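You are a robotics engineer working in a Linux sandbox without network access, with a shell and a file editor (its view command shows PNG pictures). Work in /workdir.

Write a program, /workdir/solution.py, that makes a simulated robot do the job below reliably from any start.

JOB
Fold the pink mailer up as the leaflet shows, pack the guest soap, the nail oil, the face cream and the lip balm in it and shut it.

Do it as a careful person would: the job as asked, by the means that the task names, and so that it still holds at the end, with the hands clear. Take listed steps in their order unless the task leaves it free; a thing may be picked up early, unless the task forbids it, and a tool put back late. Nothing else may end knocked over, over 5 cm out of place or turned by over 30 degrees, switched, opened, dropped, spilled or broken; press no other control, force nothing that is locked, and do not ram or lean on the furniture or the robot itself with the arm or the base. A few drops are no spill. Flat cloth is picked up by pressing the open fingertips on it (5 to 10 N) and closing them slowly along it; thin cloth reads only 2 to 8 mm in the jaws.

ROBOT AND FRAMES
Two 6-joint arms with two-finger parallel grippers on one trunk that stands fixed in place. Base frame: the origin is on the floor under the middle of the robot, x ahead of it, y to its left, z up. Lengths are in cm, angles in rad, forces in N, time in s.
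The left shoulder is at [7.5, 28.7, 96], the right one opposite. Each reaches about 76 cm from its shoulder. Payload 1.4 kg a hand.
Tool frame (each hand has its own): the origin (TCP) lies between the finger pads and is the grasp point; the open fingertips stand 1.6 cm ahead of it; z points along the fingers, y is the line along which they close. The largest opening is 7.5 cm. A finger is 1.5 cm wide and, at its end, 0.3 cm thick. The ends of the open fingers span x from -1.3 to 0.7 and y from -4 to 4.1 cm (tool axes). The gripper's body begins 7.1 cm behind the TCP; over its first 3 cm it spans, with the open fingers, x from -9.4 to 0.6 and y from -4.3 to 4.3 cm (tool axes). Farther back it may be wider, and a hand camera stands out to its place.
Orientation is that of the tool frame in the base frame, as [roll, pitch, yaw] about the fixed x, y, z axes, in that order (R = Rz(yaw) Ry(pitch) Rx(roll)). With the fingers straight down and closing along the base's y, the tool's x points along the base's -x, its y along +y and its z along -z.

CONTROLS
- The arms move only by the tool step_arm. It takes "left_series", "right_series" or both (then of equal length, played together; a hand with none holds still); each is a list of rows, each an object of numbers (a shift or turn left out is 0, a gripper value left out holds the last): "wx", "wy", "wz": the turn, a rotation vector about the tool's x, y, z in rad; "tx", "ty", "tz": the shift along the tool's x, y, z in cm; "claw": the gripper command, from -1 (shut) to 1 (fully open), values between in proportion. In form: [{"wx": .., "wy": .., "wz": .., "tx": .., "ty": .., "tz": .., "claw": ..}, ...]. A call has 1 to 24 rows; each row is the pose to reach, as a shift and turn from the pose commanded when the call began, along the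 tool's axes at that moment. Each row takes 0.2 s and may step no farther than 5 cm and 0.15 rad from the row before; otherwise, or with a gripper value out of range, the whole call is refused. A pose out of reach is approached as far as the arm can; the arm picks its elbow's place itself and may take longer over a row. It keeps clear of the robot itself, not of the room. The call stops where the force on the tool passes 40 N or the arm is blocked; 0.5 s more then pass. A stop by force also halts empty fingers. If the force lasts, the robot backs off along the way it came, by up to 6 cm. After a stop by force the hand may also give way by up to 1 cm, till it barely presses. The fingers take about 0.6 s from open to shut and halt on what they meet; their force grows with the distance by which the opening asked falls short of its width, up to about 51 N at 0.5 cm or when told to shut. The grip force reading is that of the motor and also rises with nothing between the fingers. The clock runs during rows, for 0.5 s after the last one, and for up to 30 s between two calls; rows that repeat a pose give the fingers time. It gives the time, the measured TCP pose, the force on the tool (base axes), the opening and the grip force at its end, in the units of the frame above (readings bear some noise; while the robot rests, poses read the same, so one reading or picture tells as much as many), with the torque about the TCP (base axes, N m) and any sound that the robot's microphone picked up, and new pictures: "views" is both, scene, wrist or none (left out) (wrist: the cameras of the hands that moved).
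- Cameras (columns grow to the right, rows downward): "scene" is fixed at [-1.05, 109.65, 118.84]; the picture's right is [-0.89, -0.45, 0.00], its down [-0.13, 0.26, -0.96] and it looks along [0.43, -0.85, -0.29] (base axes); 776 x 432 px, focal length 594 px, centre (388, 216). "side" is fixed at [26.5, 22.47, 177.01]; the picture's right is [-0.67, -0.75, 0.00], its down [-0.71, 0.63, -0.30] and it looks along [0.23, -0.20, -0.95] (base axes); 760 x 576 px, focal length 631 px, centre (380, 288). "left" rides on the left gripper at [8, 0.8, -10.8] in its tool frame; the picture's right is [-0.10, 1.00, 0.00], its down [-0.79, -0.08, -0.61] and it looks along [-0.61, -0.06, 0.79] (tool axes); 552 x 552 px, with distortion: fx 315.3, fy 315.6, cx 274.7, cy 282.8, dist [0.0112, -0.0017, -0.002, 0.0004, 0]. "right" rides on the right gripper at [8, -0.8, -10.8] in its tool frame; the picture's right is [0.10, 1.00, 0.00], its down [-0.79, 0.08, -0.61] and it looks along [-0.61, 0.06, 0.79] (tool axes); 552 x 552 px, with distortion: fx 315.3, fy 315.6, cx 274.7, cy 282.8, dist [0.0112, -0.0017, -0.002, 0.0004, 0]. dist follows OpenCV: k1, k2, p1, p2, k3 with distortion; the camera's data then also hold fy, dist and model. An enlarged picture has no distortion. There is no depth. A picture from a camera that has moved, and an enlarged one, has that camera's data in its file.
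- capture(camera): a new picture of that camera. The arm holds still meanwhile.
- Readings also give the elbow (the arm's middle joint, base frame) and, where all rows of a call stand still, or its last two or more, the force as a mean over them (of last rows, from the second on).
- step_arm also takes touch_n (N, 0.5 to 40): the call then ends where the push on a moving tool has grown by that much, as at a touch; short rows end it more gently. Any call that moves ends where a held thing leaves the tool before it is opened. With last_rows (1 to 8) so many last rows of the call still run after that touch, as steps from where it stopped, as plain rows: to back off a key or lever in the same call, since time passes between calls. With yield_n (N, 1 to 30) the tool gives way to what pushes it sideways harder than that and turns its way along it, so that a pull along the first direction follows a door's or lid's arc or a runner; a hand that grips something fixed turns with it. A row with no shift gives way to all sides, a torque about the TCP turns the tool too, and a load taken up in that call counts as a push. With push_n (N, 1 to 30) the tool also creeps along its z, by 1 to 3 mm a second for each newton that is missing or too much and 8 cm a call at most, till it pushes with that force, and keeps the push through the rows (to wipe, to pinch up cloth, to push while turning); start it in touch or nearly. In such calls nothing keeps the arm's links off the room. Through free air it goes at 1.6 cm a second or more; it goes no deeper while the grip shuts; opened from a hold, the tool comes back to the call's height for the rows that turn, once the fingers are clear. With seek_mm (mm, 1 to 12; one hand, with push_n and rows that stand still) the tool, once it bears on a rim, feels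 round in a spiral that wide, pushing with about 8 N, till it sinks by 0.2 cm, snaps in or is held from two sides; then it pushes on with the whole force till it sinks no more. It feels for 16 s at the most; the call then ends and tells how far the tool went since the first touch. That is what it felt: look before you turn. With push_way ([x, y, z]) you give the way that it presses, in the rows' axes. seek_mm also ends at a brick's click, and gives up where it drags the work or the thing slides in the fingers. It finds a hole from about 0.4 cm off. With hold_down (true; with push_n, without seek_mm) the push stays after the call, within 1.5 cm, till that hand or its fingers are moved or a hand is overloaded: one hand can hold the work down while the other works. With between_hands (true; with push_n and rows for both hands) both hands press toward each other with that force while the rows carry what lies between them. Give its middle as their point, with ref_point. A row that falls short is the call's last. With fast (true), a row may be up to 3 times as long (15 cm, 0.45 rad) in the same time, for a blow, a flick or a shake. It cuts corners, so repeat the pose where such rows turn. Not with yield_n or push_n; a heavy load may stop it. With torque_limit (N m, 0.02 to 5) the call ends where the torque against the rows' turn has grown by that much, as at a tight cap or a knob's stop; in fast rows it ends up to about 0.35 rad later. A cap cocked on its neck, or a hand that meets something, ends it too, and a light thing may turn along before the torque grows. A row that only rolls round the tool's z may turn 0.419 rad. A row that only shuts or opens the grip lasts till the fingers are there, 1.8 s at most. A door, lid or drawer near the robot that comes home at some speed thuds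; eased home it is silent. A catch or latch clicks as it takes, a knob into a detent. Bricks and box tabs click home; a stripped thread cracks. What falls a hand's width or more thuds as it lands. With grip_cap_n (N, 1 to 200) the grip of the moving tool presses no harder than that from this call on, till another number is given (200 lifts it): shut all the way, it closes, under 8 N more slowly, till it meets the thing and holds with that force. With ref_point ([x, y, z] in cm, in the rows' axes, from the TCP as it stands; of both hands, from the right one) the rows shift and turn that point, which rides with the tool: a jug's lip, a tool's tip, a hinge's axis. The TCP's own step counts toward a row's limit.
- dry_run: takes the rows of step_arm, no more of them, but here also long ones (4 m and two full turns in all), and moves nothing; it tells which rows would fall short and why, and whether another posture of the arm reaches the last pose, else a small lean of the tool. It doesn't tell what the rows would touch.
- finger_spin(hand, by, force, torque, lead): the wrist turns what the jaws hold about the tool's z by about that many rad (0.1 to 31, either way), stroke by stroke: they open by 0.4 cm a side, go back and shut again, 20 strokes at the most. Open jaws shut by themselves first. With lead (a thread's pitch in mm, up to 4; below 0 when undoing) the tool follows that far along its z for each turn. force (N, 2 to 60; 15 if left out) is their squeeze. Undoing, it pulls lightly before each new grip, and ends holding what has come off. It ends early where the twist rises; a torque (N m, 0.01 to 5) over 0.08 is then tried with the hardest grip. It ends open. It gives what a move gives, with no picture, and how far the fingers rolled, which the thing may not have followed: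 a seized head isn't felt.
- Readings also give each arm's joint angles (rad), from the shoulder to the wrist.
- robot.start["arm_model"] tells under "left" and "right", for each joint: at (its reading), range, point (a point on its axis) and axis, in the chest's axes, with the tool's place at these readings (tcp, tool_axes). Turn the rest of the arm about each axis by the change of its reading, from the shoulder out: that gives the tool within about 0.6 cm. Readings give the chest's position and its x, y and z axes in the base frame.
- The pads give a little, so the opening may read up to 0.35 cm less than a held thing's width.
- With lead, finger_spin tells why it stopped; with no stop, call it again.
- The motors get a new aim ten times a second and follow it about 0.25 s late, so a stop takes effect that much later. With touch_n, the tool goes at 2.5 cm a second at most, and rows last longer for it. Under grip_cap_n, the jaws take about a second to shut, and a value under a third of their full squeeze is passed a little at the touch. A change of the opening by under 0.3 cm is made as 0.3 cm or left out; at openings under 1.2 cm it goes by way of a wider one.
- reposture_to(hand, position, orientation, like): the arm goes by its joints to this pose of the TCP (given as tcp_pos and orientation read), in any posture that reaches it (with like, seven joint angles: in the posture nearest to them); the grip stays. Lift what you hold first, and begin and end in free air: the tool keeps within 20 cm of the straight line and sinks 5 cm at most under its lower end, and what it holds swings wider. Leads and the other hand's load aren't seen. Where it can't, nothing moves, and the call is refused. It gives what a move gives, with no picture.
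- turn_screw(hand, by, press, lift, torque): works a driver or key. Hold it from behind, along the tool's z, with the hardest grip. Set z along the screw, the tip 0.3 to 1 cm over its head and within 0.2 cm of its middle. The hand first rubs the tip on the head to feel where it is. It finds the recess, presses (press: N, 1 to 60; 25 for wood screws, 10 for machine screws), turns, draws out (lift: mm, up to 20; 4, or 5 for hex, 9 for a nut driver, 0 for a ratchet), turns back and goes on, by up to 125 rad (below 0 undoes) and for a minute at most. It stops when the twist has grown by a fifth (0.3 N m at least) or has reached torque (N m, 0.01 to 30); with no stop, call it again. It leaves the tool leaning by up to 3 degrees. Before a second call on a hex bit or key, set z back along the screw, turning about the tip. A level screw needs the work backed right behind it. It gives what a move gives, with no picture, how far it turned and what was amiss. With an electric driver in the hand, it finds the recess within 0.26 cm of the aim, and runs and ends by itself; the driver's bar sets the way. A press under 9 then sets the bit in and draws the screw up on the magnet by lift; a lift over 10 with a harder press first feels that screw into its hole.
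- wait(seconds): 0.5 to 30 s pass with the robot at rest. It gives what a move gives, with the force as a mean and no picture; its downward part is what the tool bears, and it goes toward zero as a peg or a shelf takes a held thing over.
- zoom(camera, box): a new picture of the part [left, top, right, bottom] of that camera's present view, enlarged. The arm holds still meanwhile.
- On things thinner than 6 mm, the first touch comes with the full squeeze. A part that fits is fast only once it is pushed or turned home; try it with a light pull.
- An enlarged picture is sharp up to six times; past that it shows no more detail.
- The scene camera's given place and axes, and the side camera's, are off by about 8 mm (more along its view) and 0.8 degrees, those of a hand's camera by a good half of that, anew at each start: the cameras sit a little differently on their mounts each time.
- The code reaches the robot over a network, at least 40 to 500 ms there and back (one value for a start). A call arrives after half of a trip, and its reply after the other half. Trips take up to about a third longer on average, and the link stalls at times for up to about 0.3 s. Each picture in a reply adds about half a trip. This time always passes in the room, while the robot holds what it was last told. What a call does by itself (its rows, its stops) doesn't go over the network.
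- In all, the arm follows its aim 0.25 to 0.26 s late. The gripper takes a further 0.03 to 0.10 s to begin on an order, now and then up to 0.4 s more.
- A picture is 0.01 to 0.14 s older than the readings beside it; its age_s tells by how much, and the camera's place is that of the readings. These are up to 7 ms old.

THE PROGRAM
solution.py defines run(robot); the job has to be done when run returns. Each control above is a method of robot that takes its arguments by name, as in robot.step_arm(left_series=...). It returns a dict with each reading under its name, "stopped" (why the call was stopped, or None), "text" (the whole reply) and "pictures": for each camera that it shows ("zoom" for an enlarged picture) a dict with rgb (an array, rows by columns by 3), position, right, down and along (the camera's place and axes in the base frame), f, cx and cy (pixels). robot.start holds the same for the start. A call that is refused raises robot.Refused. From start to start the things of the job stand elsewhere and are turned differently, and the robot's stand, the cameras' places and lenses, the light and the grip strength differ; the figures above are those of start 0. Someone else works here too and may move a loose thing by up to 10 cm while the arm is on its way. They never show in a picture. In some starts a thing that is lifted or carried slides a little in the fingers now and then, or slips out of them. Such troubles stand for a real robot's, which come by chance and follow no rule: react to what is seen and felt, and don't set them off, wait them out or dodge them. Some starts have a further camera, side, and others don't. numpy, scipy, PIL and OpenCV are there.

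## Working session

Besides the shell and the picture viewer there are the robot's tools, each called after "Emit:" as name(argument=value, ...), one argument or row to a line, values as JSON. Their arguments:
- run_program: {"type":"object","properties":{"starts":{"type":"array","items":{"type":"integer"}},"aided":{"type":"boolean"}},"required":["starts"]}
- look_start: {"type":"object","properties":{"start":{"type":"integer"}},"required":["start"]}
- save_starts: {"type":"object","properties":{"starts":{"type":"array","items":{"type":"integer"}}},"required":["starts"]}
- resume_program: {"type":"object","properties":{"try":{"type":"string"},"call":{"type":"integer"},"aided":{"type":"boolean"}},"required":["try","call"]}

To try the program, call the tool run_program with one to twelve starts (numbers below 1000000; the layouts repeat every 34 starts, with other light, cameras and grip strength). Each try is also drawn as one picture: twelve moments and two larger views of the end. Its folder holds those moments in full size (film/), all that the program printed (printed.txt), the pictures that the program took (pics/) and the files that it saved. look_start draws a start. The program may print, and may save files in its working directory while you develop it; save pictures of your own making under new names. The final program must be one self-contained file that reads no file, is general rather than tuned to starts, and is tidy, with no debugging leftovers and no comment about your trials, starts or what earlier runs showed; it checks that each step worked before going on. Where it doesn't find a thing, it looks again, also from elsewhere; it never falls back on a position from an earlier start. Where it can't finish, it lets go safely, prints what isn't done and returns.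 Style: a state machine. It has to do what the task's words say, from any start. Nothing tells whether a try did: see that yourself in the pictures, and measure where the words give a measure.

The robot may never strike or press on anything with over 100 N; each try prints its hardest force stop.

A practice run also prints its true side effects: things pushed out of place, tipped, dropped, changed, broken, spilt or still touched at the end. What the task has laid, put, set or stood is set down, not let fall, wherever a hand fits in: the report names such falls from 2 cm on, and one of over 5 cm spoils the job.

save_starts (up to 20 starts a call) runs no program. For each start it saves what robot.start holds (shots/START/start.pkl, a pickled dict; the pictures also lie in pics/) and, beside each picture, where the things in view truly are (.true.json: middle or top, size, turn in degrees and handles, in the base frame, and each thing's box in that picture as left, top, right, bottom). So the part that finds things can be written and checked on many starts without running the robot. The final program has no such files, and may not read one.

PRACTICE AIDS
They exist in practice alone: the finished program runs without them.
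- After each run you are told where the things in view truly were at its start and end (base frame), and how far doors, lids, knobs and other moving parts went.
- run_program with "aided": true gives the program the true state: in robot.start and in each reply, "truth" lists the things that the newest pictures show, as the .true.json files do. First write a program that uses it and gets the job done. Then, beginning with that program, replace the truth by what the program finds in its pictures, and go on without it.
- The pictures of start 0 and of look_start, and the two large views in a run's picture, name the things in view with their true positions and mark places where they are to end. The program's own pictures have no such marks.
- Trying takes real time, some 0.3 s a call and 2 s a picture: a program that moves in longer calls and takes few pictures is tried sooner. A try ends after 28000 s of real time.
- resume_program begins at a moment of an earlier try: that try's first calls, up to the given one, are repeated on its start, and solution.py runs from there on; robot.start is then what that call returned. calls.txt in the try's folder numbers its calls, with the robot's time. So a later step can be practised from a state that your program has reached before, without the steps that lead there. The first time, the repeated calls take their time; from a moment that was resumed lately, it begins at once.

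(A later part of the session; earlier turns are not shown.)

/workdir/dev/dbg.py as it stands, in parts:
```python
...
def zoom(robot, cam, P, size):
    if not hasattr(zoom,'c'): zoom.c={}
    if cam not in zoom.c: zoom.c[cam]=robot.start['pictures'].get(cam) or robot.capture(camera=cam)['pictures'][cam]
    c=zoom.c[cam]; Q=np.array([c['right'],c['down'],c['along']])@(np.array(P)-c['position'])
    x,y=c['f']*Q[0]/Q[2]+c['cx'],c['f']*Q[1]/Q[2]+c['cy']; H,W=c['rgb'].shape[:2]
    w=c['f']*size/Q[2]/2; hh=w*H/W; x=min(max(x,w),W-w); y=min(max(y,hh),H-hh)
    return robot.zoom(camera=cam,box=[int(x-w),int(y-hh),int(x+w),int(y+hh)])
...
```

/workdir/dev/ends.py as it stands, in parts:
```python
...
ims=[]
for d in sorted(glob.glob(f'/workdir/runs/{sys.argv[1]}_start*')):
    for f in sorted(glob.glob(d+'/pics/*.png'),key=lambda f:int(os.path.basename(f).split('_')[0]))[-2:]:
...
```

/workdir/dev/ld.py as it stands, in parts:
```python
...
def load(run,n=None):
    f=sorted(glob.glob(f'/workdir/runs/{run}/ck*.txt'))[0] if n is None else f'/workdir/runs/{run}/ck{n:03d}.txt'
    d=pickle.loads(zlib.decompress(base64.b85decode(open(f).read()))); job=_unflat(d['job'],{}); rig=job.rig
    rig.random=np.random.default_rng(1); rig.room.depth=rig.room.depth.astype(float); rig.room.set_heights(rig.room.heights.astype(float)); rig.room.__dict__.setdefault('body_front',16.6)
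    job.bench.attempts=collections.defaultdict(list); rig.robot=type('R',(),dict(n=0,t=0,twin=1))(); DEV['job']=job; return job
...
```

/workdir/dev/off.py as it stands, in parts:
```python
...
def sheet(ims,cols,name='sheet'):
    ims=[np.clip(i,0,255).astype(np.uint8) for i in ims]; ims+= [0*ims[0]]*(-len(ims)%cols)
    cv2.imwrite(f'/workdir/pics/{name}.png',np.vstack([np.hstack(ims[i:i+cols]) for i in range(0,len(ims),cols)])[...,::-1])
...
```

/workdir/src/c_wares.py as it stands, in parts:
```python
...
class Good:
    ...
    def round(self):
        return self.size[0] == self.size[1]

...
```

View /workdir/pics/sheet.png

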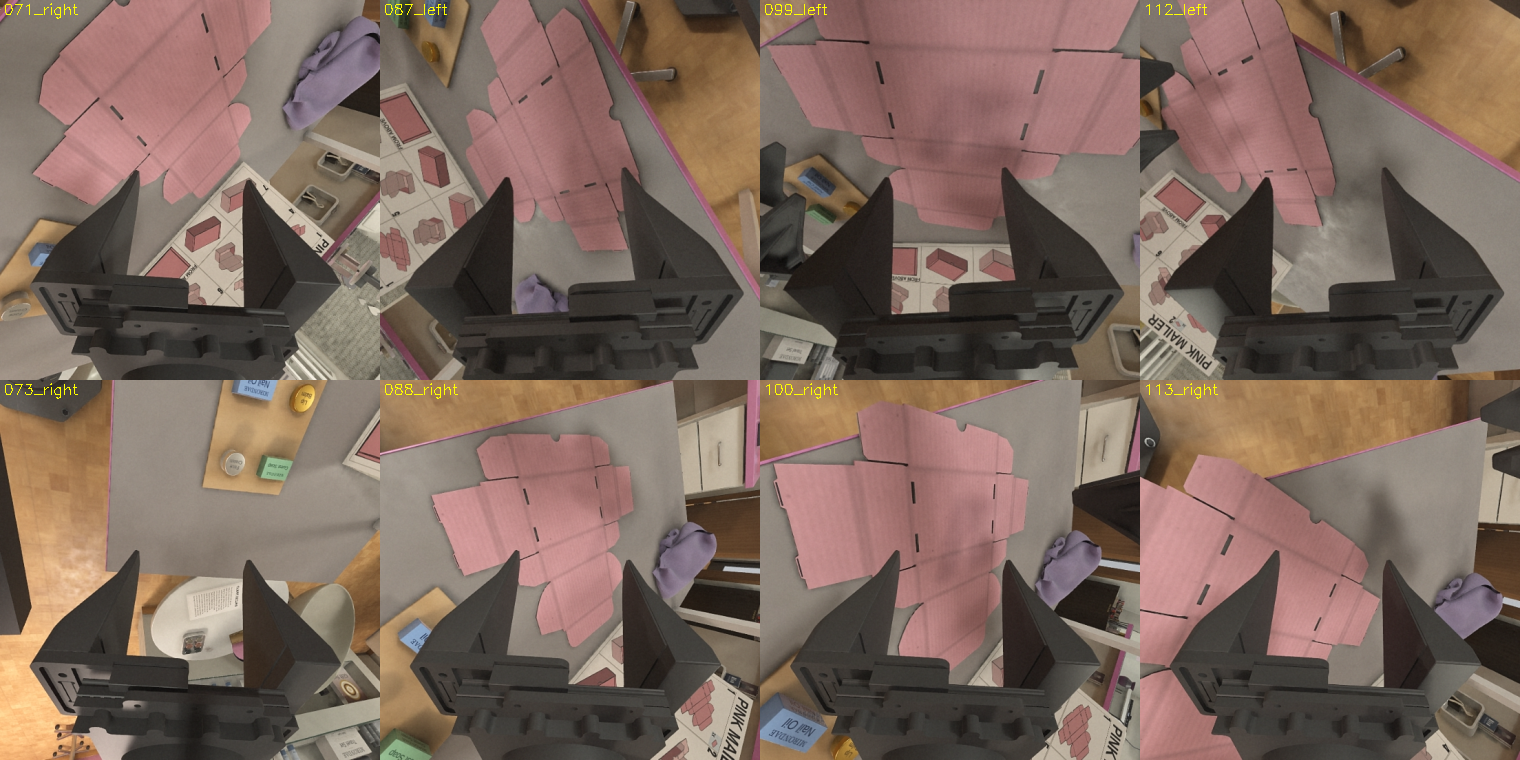

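```bash
cd /workdir && cat runs/083_start726532/pics/113_right.json | head -c 600; echo; cat > dev/top.py <<'E'
"""python dev/top.py RUN_startS pic,pic COLS: wrist pictures drawn from above"""
import cv2,numpy as np,glob,json,sys
def top(f,z=74.5,k=4):
    c=json.load(open(f[:-4]+'.json')); c=c.get('camera',c); im=cv2.imread(f)
    x,y=np.meshgrid(np.arange(80,15,-1/k),np.arange(45,-25,-1/k),indexing='ij'); p=np.stack([x,y,0*x+z],-1)-c['position']
    l=p@np.array([c['right'],c['down'],c['along']]).T; l[...,2]=np.maximum(l[...,2],.1)
    return cv2.remap(im,(l[...,0]/l[...,2]*c['f']+c['cx']).astype('f4'),(l[...,1]/l[...,2]*c['f']+c['cy']).astype('f4'),cv2.INTER_LINEAR),x,y
d='/workdir/runs/'+sys.argv[1]+'/pics/'
if len(sys.argv)==2:
    for f in sorted(glob.glob(d+'*.png')):
        im,x,y=top(f,77,2); b,g,r=(im.astype(float)+2).transpose(2,0,1); m=(b/g>1.12)&(r/g<0.92)&(y<15)&(x>35)&(x<65)
        if m.sum()>15: print(f.split('/')[-1][:5],(round(np.median(x[m])),round(np.median(y[m]))),end=' ')
else:
    ims=[]
    for n in sys.argv[2].split(','):
        im=top(glob.glob(d+f'{int(n):03d}_*.png')[0])[0]; cv2.putText(im,n,(3,14),0,.5,(0,255,255),1); ims.append(im)
    c=int(sys.argv[3]); ims+=[ims[0]*0]*(-len(ims)%c); cv2.imwrite('/workdir/pics/sheet.png',np.vstack([np.hstack(ims[k:k+c]) for k in range(0,len(ims),c)]))
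E
python dev/top.py 083_start726532
```

```text
{"position": [27.99, 11.57, 99.53], "right": [0.1936, 0.768, 0.6106], "down": [0.8759, -0.4157, 0.2452], "along": [0.4421, 0.4874, -0.7531], "f": 315.3, "cx": 274.7, "cy": 282.8, "fy": 315.6, "dist": [0.0112, -0.0017, -0.002, 0.0004, 0], "model": "radial", "age_s": 0.045}
000_l (46, 0) 000_s (42, 6) 000_s (47, 0) 004_l (46, 0) 008_l (46, -1) 010_l (46, 0) 019_l (44, 2) 030_l (46, 1) 035_l (45, 2) 057_r (48, 1) 073_r (46, -2) 087_l (49, -2) 088_r (46, 0) 099_l (46, -2) 100_r (48, 1) 138_r (48, -8) 155_l (46, -10) 205_r (48, -8) 218_l (44, -11) 223_l (44, -7) 231_l (47, -10) 275_l (44, -8) 276_r (48, -8) 312_r (47, -8) 315_l (44, -10) 316_r (46, -8) 325_r (48, -9) 333_l (44, -8) 334_r (46, -8) 342_l (44, -10) 348_r (49, -8) 357_r (48, -8) 365_l (44, -8) 366_r (46, -8) 369_l (44, -8) 374_r (47, -8) 379_r (48, -8) 389_l (46, -10) 390_r (48, -8) 394_l (45, -10) 395_r (47, -8) 398_l (46, -10) 399_r (48, -8) 402_l (45, -10) 403_r (48, -8) 407_l (45, -10) 411_l (45, -10) 415_l (46, -10) 416_r (48, -8) 420_l (46, -10) 421_r (48, -8) 424_l (44, -9) 425_r (46, -8) 428_l (44, -9) 432_l (44, -8) 478_r (47, -8) 
```

```bash
cd /workdir && python dev/top.py 083_start726532 99,100,106,112,113,116,137,138 4; grep -n "^def turning_page" -A62 src/f_strokes.py; grep -h -A40 "^-- turning_page" runs/0[78]*/log.txt | grep -E "^--|LOOK|plan " | sed -E 's/LOOK [0-9]+ [0-9]+s n[0-9]+ sh[0-9.]+ cpu[0-9]+//' | cut -c1-70 | head -5
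```

```text
224:def turning_page(mailer, random):
225-    """With the lid held down, the front is lifted like a page, which breaks the back crease.
226-
227-    The fingers then hold the front wall and set it down upright, which breaks its crease too.
228-    """
229-    back, front = mailer['back'], mailer['front'] * (mailer['front'] > BROKEN)
230-    stroke = Hook(mailer.changed({'front': front}, lying=mailer.lying), random, 1200, touched=('front', 'base'))
231-    stroke.aim('back', 'front', front_edge(stroke), (6, 12), (-35, 35), 'back')
232-    stroke.holding = functools.partial(holding_down, low=(8, -12), high=(14, 12))
233-
234-    def grip(*angles, drawn=0.0, outer=0.0, lying='back', **changes):
235-        shape = mailer.changed(zip(('back', 'front'), angles), lying=lying)
236-        pose = hand_pose(stroke.edge + (2.8 - drawn) * EX, heading_of(-EX), 90, stroke.pitch, stroke.twist, outer)
237-        stroke.add(shape=shape, pose=shape.frame('front') @ pose, **changes)
238-
239-    if front:
240-        grip(back, front, drawn=5.3, opening=3.0, behind=6)
241-        grip(back, front)
242-        grip(back, front, opening=0.0, dwell=0.4, pinched=True)
243-        for now in steps(back, 78, 20):
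244-            grip(now, min(front, 78 - now))
245-    else:
246-        start = max(back, 8.5)
247-        if back < 7:
248-            lift_by_friction(stroke)
249-        else:
250-            stroke.move(start, -2.5, gap=1.2)
251-        stroke.move(start, 2, gap=1.2, pace=0.8)
252-        stroke.move(start, 2, squeeze=3)
253-        for now in steps(start, 62, 15):
254-            stroke.move(now, 2, effort(start, now), squeeze=np.interp(now, [22, 35, 62], [5, 3, 0.5]),
255-                        dwell=0.1 * (now == 62))
256-        grip(78, 0, outer=1.1, opening=2.5, behind=6, force=2 * EX)
257-    grip(78, 0, opening=0.0, force=2 * EX, dwell=5, pinched=True)
258-    grip(58, 30, force=0.0)
259-    grip(35, 55)
260-    grip(0, 90, held=False)
261-    grip(35, 110, lying='base', dwell=6)
262-    grip(35, 80, lying='base')
263-    stroke.add(shape=mailer.changed({'back': 35, 'front': 60}), opening=4.5)
264-    stroke.add(pose=stroke.latest.pose @ shift(z=-5))
265-    return stroke
266-
267-
268-def raising_front(mailer, random, angle, dwell):
269-    stroke = Hook(mailer, random, 600, touched=('front',))
270-    stroke.aim('front', 'front', front_edge(stroke), (45 - min(mailer['front'], 60), 30))
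271-    return stroke.fold(angle, 1.2, dwell)
272-
273-
274-def raising_back(mailer, random, angle, dwell):
275-    """The back wall is folded by way of a wing of the lid, whose creases are still stiff."""
276-    stroke = Hook(mailer, random, 3000, touched=('left wing', 'right wing'))
277-    share = stroke.between(0.45, 0.7)
278-    sides = [s for side, s in SIDE.items() if mailer[f'{side} wing'] < mailer[f'{OTHER[side]} wing'] + 18]
279-    edge = spot(21.65 - 1.72 * share, stroke.either(*sides) * (8.2 + 4.87 * share), 0)
280-    stroke.aim('back', 'lid', edge, (25 - min(mailer['back'], 40), 45))
281-    return stroke.fold(angle, 2.4, dwell)
282-
283-
284-class Pinch(Stroke):
285-    """The fingers take a panel by its faces and move with it."""
286-
-- turning_page
   (38.01 17.41 -15.7)   
   plan left -1.00 [-8.1,5.8,0.6] up[-2,0,10] cam[0,-10,0] hold [11.9,
   (38.11 17.40 -15.8)   
-- turning_page
```

View /workdir/pics/sheet.png

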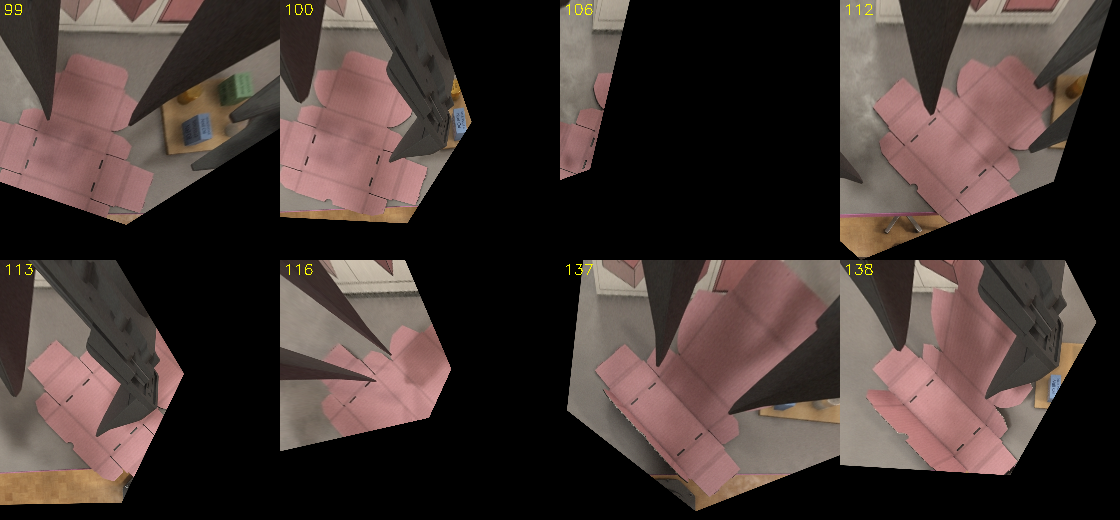

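```bash
cd /workdir; sed -n 1,16p src/c_vision.py; sed -n 26,118p src/c_vision.py; cat dev/off.py | head -30
```

```text
# ---------------------------------------------------------------- seeing

def disc(radius):
    return cv2.getStructuringElement(cv2.MORPH_ELLIPSE, (2 * radius + 1, 2 * radius + 1))


def grown(mask, radius):
    return cv2.dilate(mask.astype(np.uint8), disc(radius)) > 0


def opened(mask, radius):
    return cv2.morphologyEx(mask.astype(np.uint8), cv2.MORPH_OPEN, disc(radius)) > 0


def tints(rgb):
    """Red against green, blue against green, and brightness."""
    smooth = cv2.GaussianBlur(rgb.astype(np.float32), (0, 0), 1.0) + 2
    return np.log(smooth[..., 0] / smooth[..., 1]), np.log(smooth[..., 2] / smooth[..., 1]), smooth.mean(2)


class WhiteBalance:
    """Takes a camera's colour cast from the grey table, which fills most of its pictures."""

    def __init__(self):
        self.counts = np.zeros((30, 50))

    def correct(self, rgb):
        red, blue, light = tints(rgb)
        lit = (light > 90) & (light < 235)
        self.counts += np.histogram2d(red[lit], blue[lit], self.counts.shape, [[-0.17, 0.13], [-0.25, 0.25]])[0]
        i, j = np.unravel_index(cv2.GaussianBlur(self.counts, (0, 0), 1.5).argmax(), self.counts.shape)
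        return rgb * np.exp([0.165 - 0.01 * i, 0, 0.245 - 0.01 * j]).astype(np.float32)


class View:
    """A hand camera's picture, without distortion and colour cast, and the camera's true pose."""

    def __init__(self, picture, balance, hand, q, way, pose, robot_balls):
        self.hand, self.q, self.way, self.pose = hand, q, way, pose
        self.focal = picture['f']
        self.centre = np.array([picture['cx'], picture['cy']]) - 0.5
        plain = np.array([[self.focal, 0, self.centre[0]], [0, self.focal, self.centre[1]], [0, 0, 1]])
        lens, distortion = plain.copy(), np.array(picture.get('dist', np.zeros(5)))
        lens[1, 1] = picture.get('fy', self.focal)
        rgb = cv2.undistort(np.ascontiguousarray(picture['rgb']), lens, distortion, None, plain)
        self.rgb = balance.correct(rgb)
        self.smooth = cv2.GaussianBlur(self.rgb, (0, 0), 0.7)
        red, blue, light = tints(self.rgb)
        robot = np.zeros(light.shape, np.uint8)
        for pixel, depth, radius in zip(*self.project(robot_balls[:, :3]), robot_balls[:, 3]):
            if depth > 3:
                cv2.circle(robot, tuple(int(c) for c in pixel), int(self.focal * radius / depth), 1, -1)
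        self.pink = (red > 0.12) & (blue > -0.1) & (blue < 0.75 * red) & (light > np.where(robot, 65, 30))
        self.wood = (red > 0.06) & (blue < -0.17) & (light > 60)
        self.hidden = grown((opened((light < 80) & ~self.pink, 4) | (rgb.max(2) == 0) | (robot > 0)) & ~self.pink, 3)
        even = ndimage.gaussian_gradient_magnitude(np.log(light), 1.2) < 0.018
        self.bare = opened((np.abs(red) < 0.09) & (np.abs(blue) < 0.11) & even & ~self.hidden, 2)
        self.evidence = np.where(self.pink, 1.0, self.hidden - 1.0)[::2, ::2].copy()

    def keep_masks_only(self):
        self.rgb = self.smooth = None

    def project(self, points):
        local = (points - self.pose[:3, 3]) @ self.pose[:3, :3]
        return local[..., :2] / np.maximum(local[..., 2:], 0.01) * self.focal + self.centre, local[..., 2]

    def on_level(self, pixels, height):
        """Where the rays through these pixels meet a level plane."""
        rays = np.c_[(pixels - self.centre) / self.focal, np.ones(len(pixels))] @ self.pose[:3, :3].T
        return self.pose[:3, 3] + rays * (height - self.pose[2, 3]) / np.minimum(rays[:, 2:], -1e-3)

    def from_above(self, image, outside=0.0):
        """The image laid on the table's grid."""
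        return sample(image, self.project(GRID)[0], outside)


GRID = np.stack(np.meshgrid(np.arange(0.0, 105), np.arange(-70.0, 85), [TABLE], indexing='ij'), -1)[:, :, 0]


def find_flat_blank(views):
    """The place of the flat blank that fits the pink in the views best, and the share of it that is seen."""
    pink = sum(view.from_above(view.pink) for view in views)
    seen = sum(1 - view.from_above(view.hidden, 1.0) for view in views)
    evidence = np.pad((2 * pink - seen) / np.maximum(seen, 1), 29).astype(np.float32)
    patch = np.stack(np.meshgrid(np.arange(-29.0, 30), np.arange(-29.0, 30), [0.0], indexing='ij'), -1)[:, :, 0]
    best = (-1.0, None)
    for yaw in np.arange(-180, 180, 3) * DEG:
        shape = (panel_at(patch @ turn(EZ, yaw)[:3, :3]) != 255).astype(np.float32)
        score = cv2.matchTemplate(evidence, shape, cv2.TM_CCORR) / shape.sum()
        cell = np.unravel_index(score.argmax(), score.shape)
        if score[cell] > best[0]:
            best = (score[cell], np.array([*GRID[cell][:2], yaw]))
    return best[1], best[0]


def card_hits(frames, eye, points):
    """For each panel, at which fraction of the way from the eye to each point the ray meets it; inf if not."""
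    back = inv(frames)
    start, end = apply(back, eye[None]), apply(back, points)
    fraction = start[..., 2] / (start[..., 2] - end[..., 2] + 1e-9)
    meets = panel_at(start + fraction[..., None] * (end - start)) == np.arange(len(frames))[:, None]
    return np.where(meets & (fraction > 0), fraction, np.inf)


class Edges:
    """The points of the mailer's edges that a view should show."""

import glob,sys,time
for f in sorted(glob.glob('/workdir/src/[a-j]_*.py'))+['/workdir/dev/dbg.py']: exec(compile(open(f).read(),f,'exec'))
def load_view(f,bal=None):
    d=pickle.load(open(f,'rb')); p=dict(d['pic']); p['rgb']=cv2.imdecode(p['rgb'],-1); b=WhiteBalance(); b.counts=d['counts'].copy()
    o=d['other']; own=d['own'] if 'own' in d else apply(d['pose']@inv(MODELS[d['hand']].camera(d['q'])),arm_balls(MODELS[d['hand']],d['q'],d['jaws']))
    v=View(p,b,d['hand'],d['q'],d['way'],d['pose'],np.r_[np.c_[own,BALL_RADII+.35][BEHIND_TIP<10],np.c_[o,BALL_RADII[:len(o)]+.5]]); v.d=d; v.name=f.split('/')[-1][4:-4]; return v
def load_views(run,pat='*'): return [load_view(f) for f in sorted(glob.glob(f'/workdir/runs/{run}/view{pat}.pkl'))]
def models(n=0):
    st=pickle.load(open(f'/workdir/shots/{n}/start.pkl','rb')); return {h:Arm(h,st).model for h in SIDE}
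def sheet(ims,cols,name='sheet'):
    ims=[np.clip(i,0,255).astype(np.uint8) for i in ims]; ims+= [0*ims[0]]*(-len(ims)%cols)
    cv2.imwrite(f'/workdir/pics/{name}.png',np.vstack([np.hstack(ims[i:i+cols]) for i in range(0,len(ims),cols)])[...,::-1])
def overlay(v,m,k=1):
    im=cv2.resize(np.clip(v.rgb,0,255).astype(np.uint8),None,fx=k,fy=k); e=Edges(m,v)
    for p,o in zip(e.pixel,e.outline): cv2.circle(im,tuple(np.round(((p+.5)*k-.5)*8).astype(int).tolist()),6,(0,255,0) if o else (0,0,255),-1,cv2.LINE_AA,3)
    return im
MODELS=models()
log.echo=True
def load_looks(pat):
    """[(name, truth-seeded mailer, [view files])]"""
    out=[]
    for r in sorted(glob.glob(f'/workdir/runs/{pat}')):
        last=None
        for f in sorted(glob.glob(r+'/true*.pkl')):
            d=pickle.load(open(f,'rb')); g=glob.glob(f.replace('true','view')[:-4]+'?.pkl')
            if not g: continue
            if last is None or (d['place']!=last).any() or int(f[-7:-4])>n+5: out.append((r[14:]+':'+f[-7:-4],Mailer(d['place'],d['angles']),[]))
            out[-1][2].append(g[0]); last=d['place']; n=int(f[-7:-4])
    return out
def shape_text(m): return brief({k:m[k] for k in NAMES})
```

```bash
cd /workdir && ls && wc -l src/*.py && cat mk.sh rs.sh
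```

```text
__pycache__
dev
lb.sh
lg.sh
mk.sh
pics
rs.sh
runs
shots
solution.py
src
start0
tw.sh
   217 src/a_base.py
   168 src/b_box.py
   364 src/c_vision.py
    77 src/c_wares.py
   133 src/d_room.py
   260 src/e_rig.py
   601 src/f_strokes.py
   166 src/g_plan.py
   324 src/h_bench.py
   234 src/i_pack.py
   209 src/j_job.py
  2753 total
#!/bin/bash
cd /workdir; cat src/[a-j]_*.py dev/dbg.py "$@" > solution.py
#!/bin/bash
# ./rs.sh "RUN:CALL RUN:CALL" file...   builds a solution.py that resumes from one of these checkpoints
cd /workdir; L=$1; shift; ./mk.sh dev/x.py "$@"; echo "CK=[" >> solution.py
for k in $L; do echo "r'''$(cat runs/${k%:*}/ck$(printf %03d ${k#*:}).txt)'''," >> solution.py; done; echo "]" >> solution.py
```

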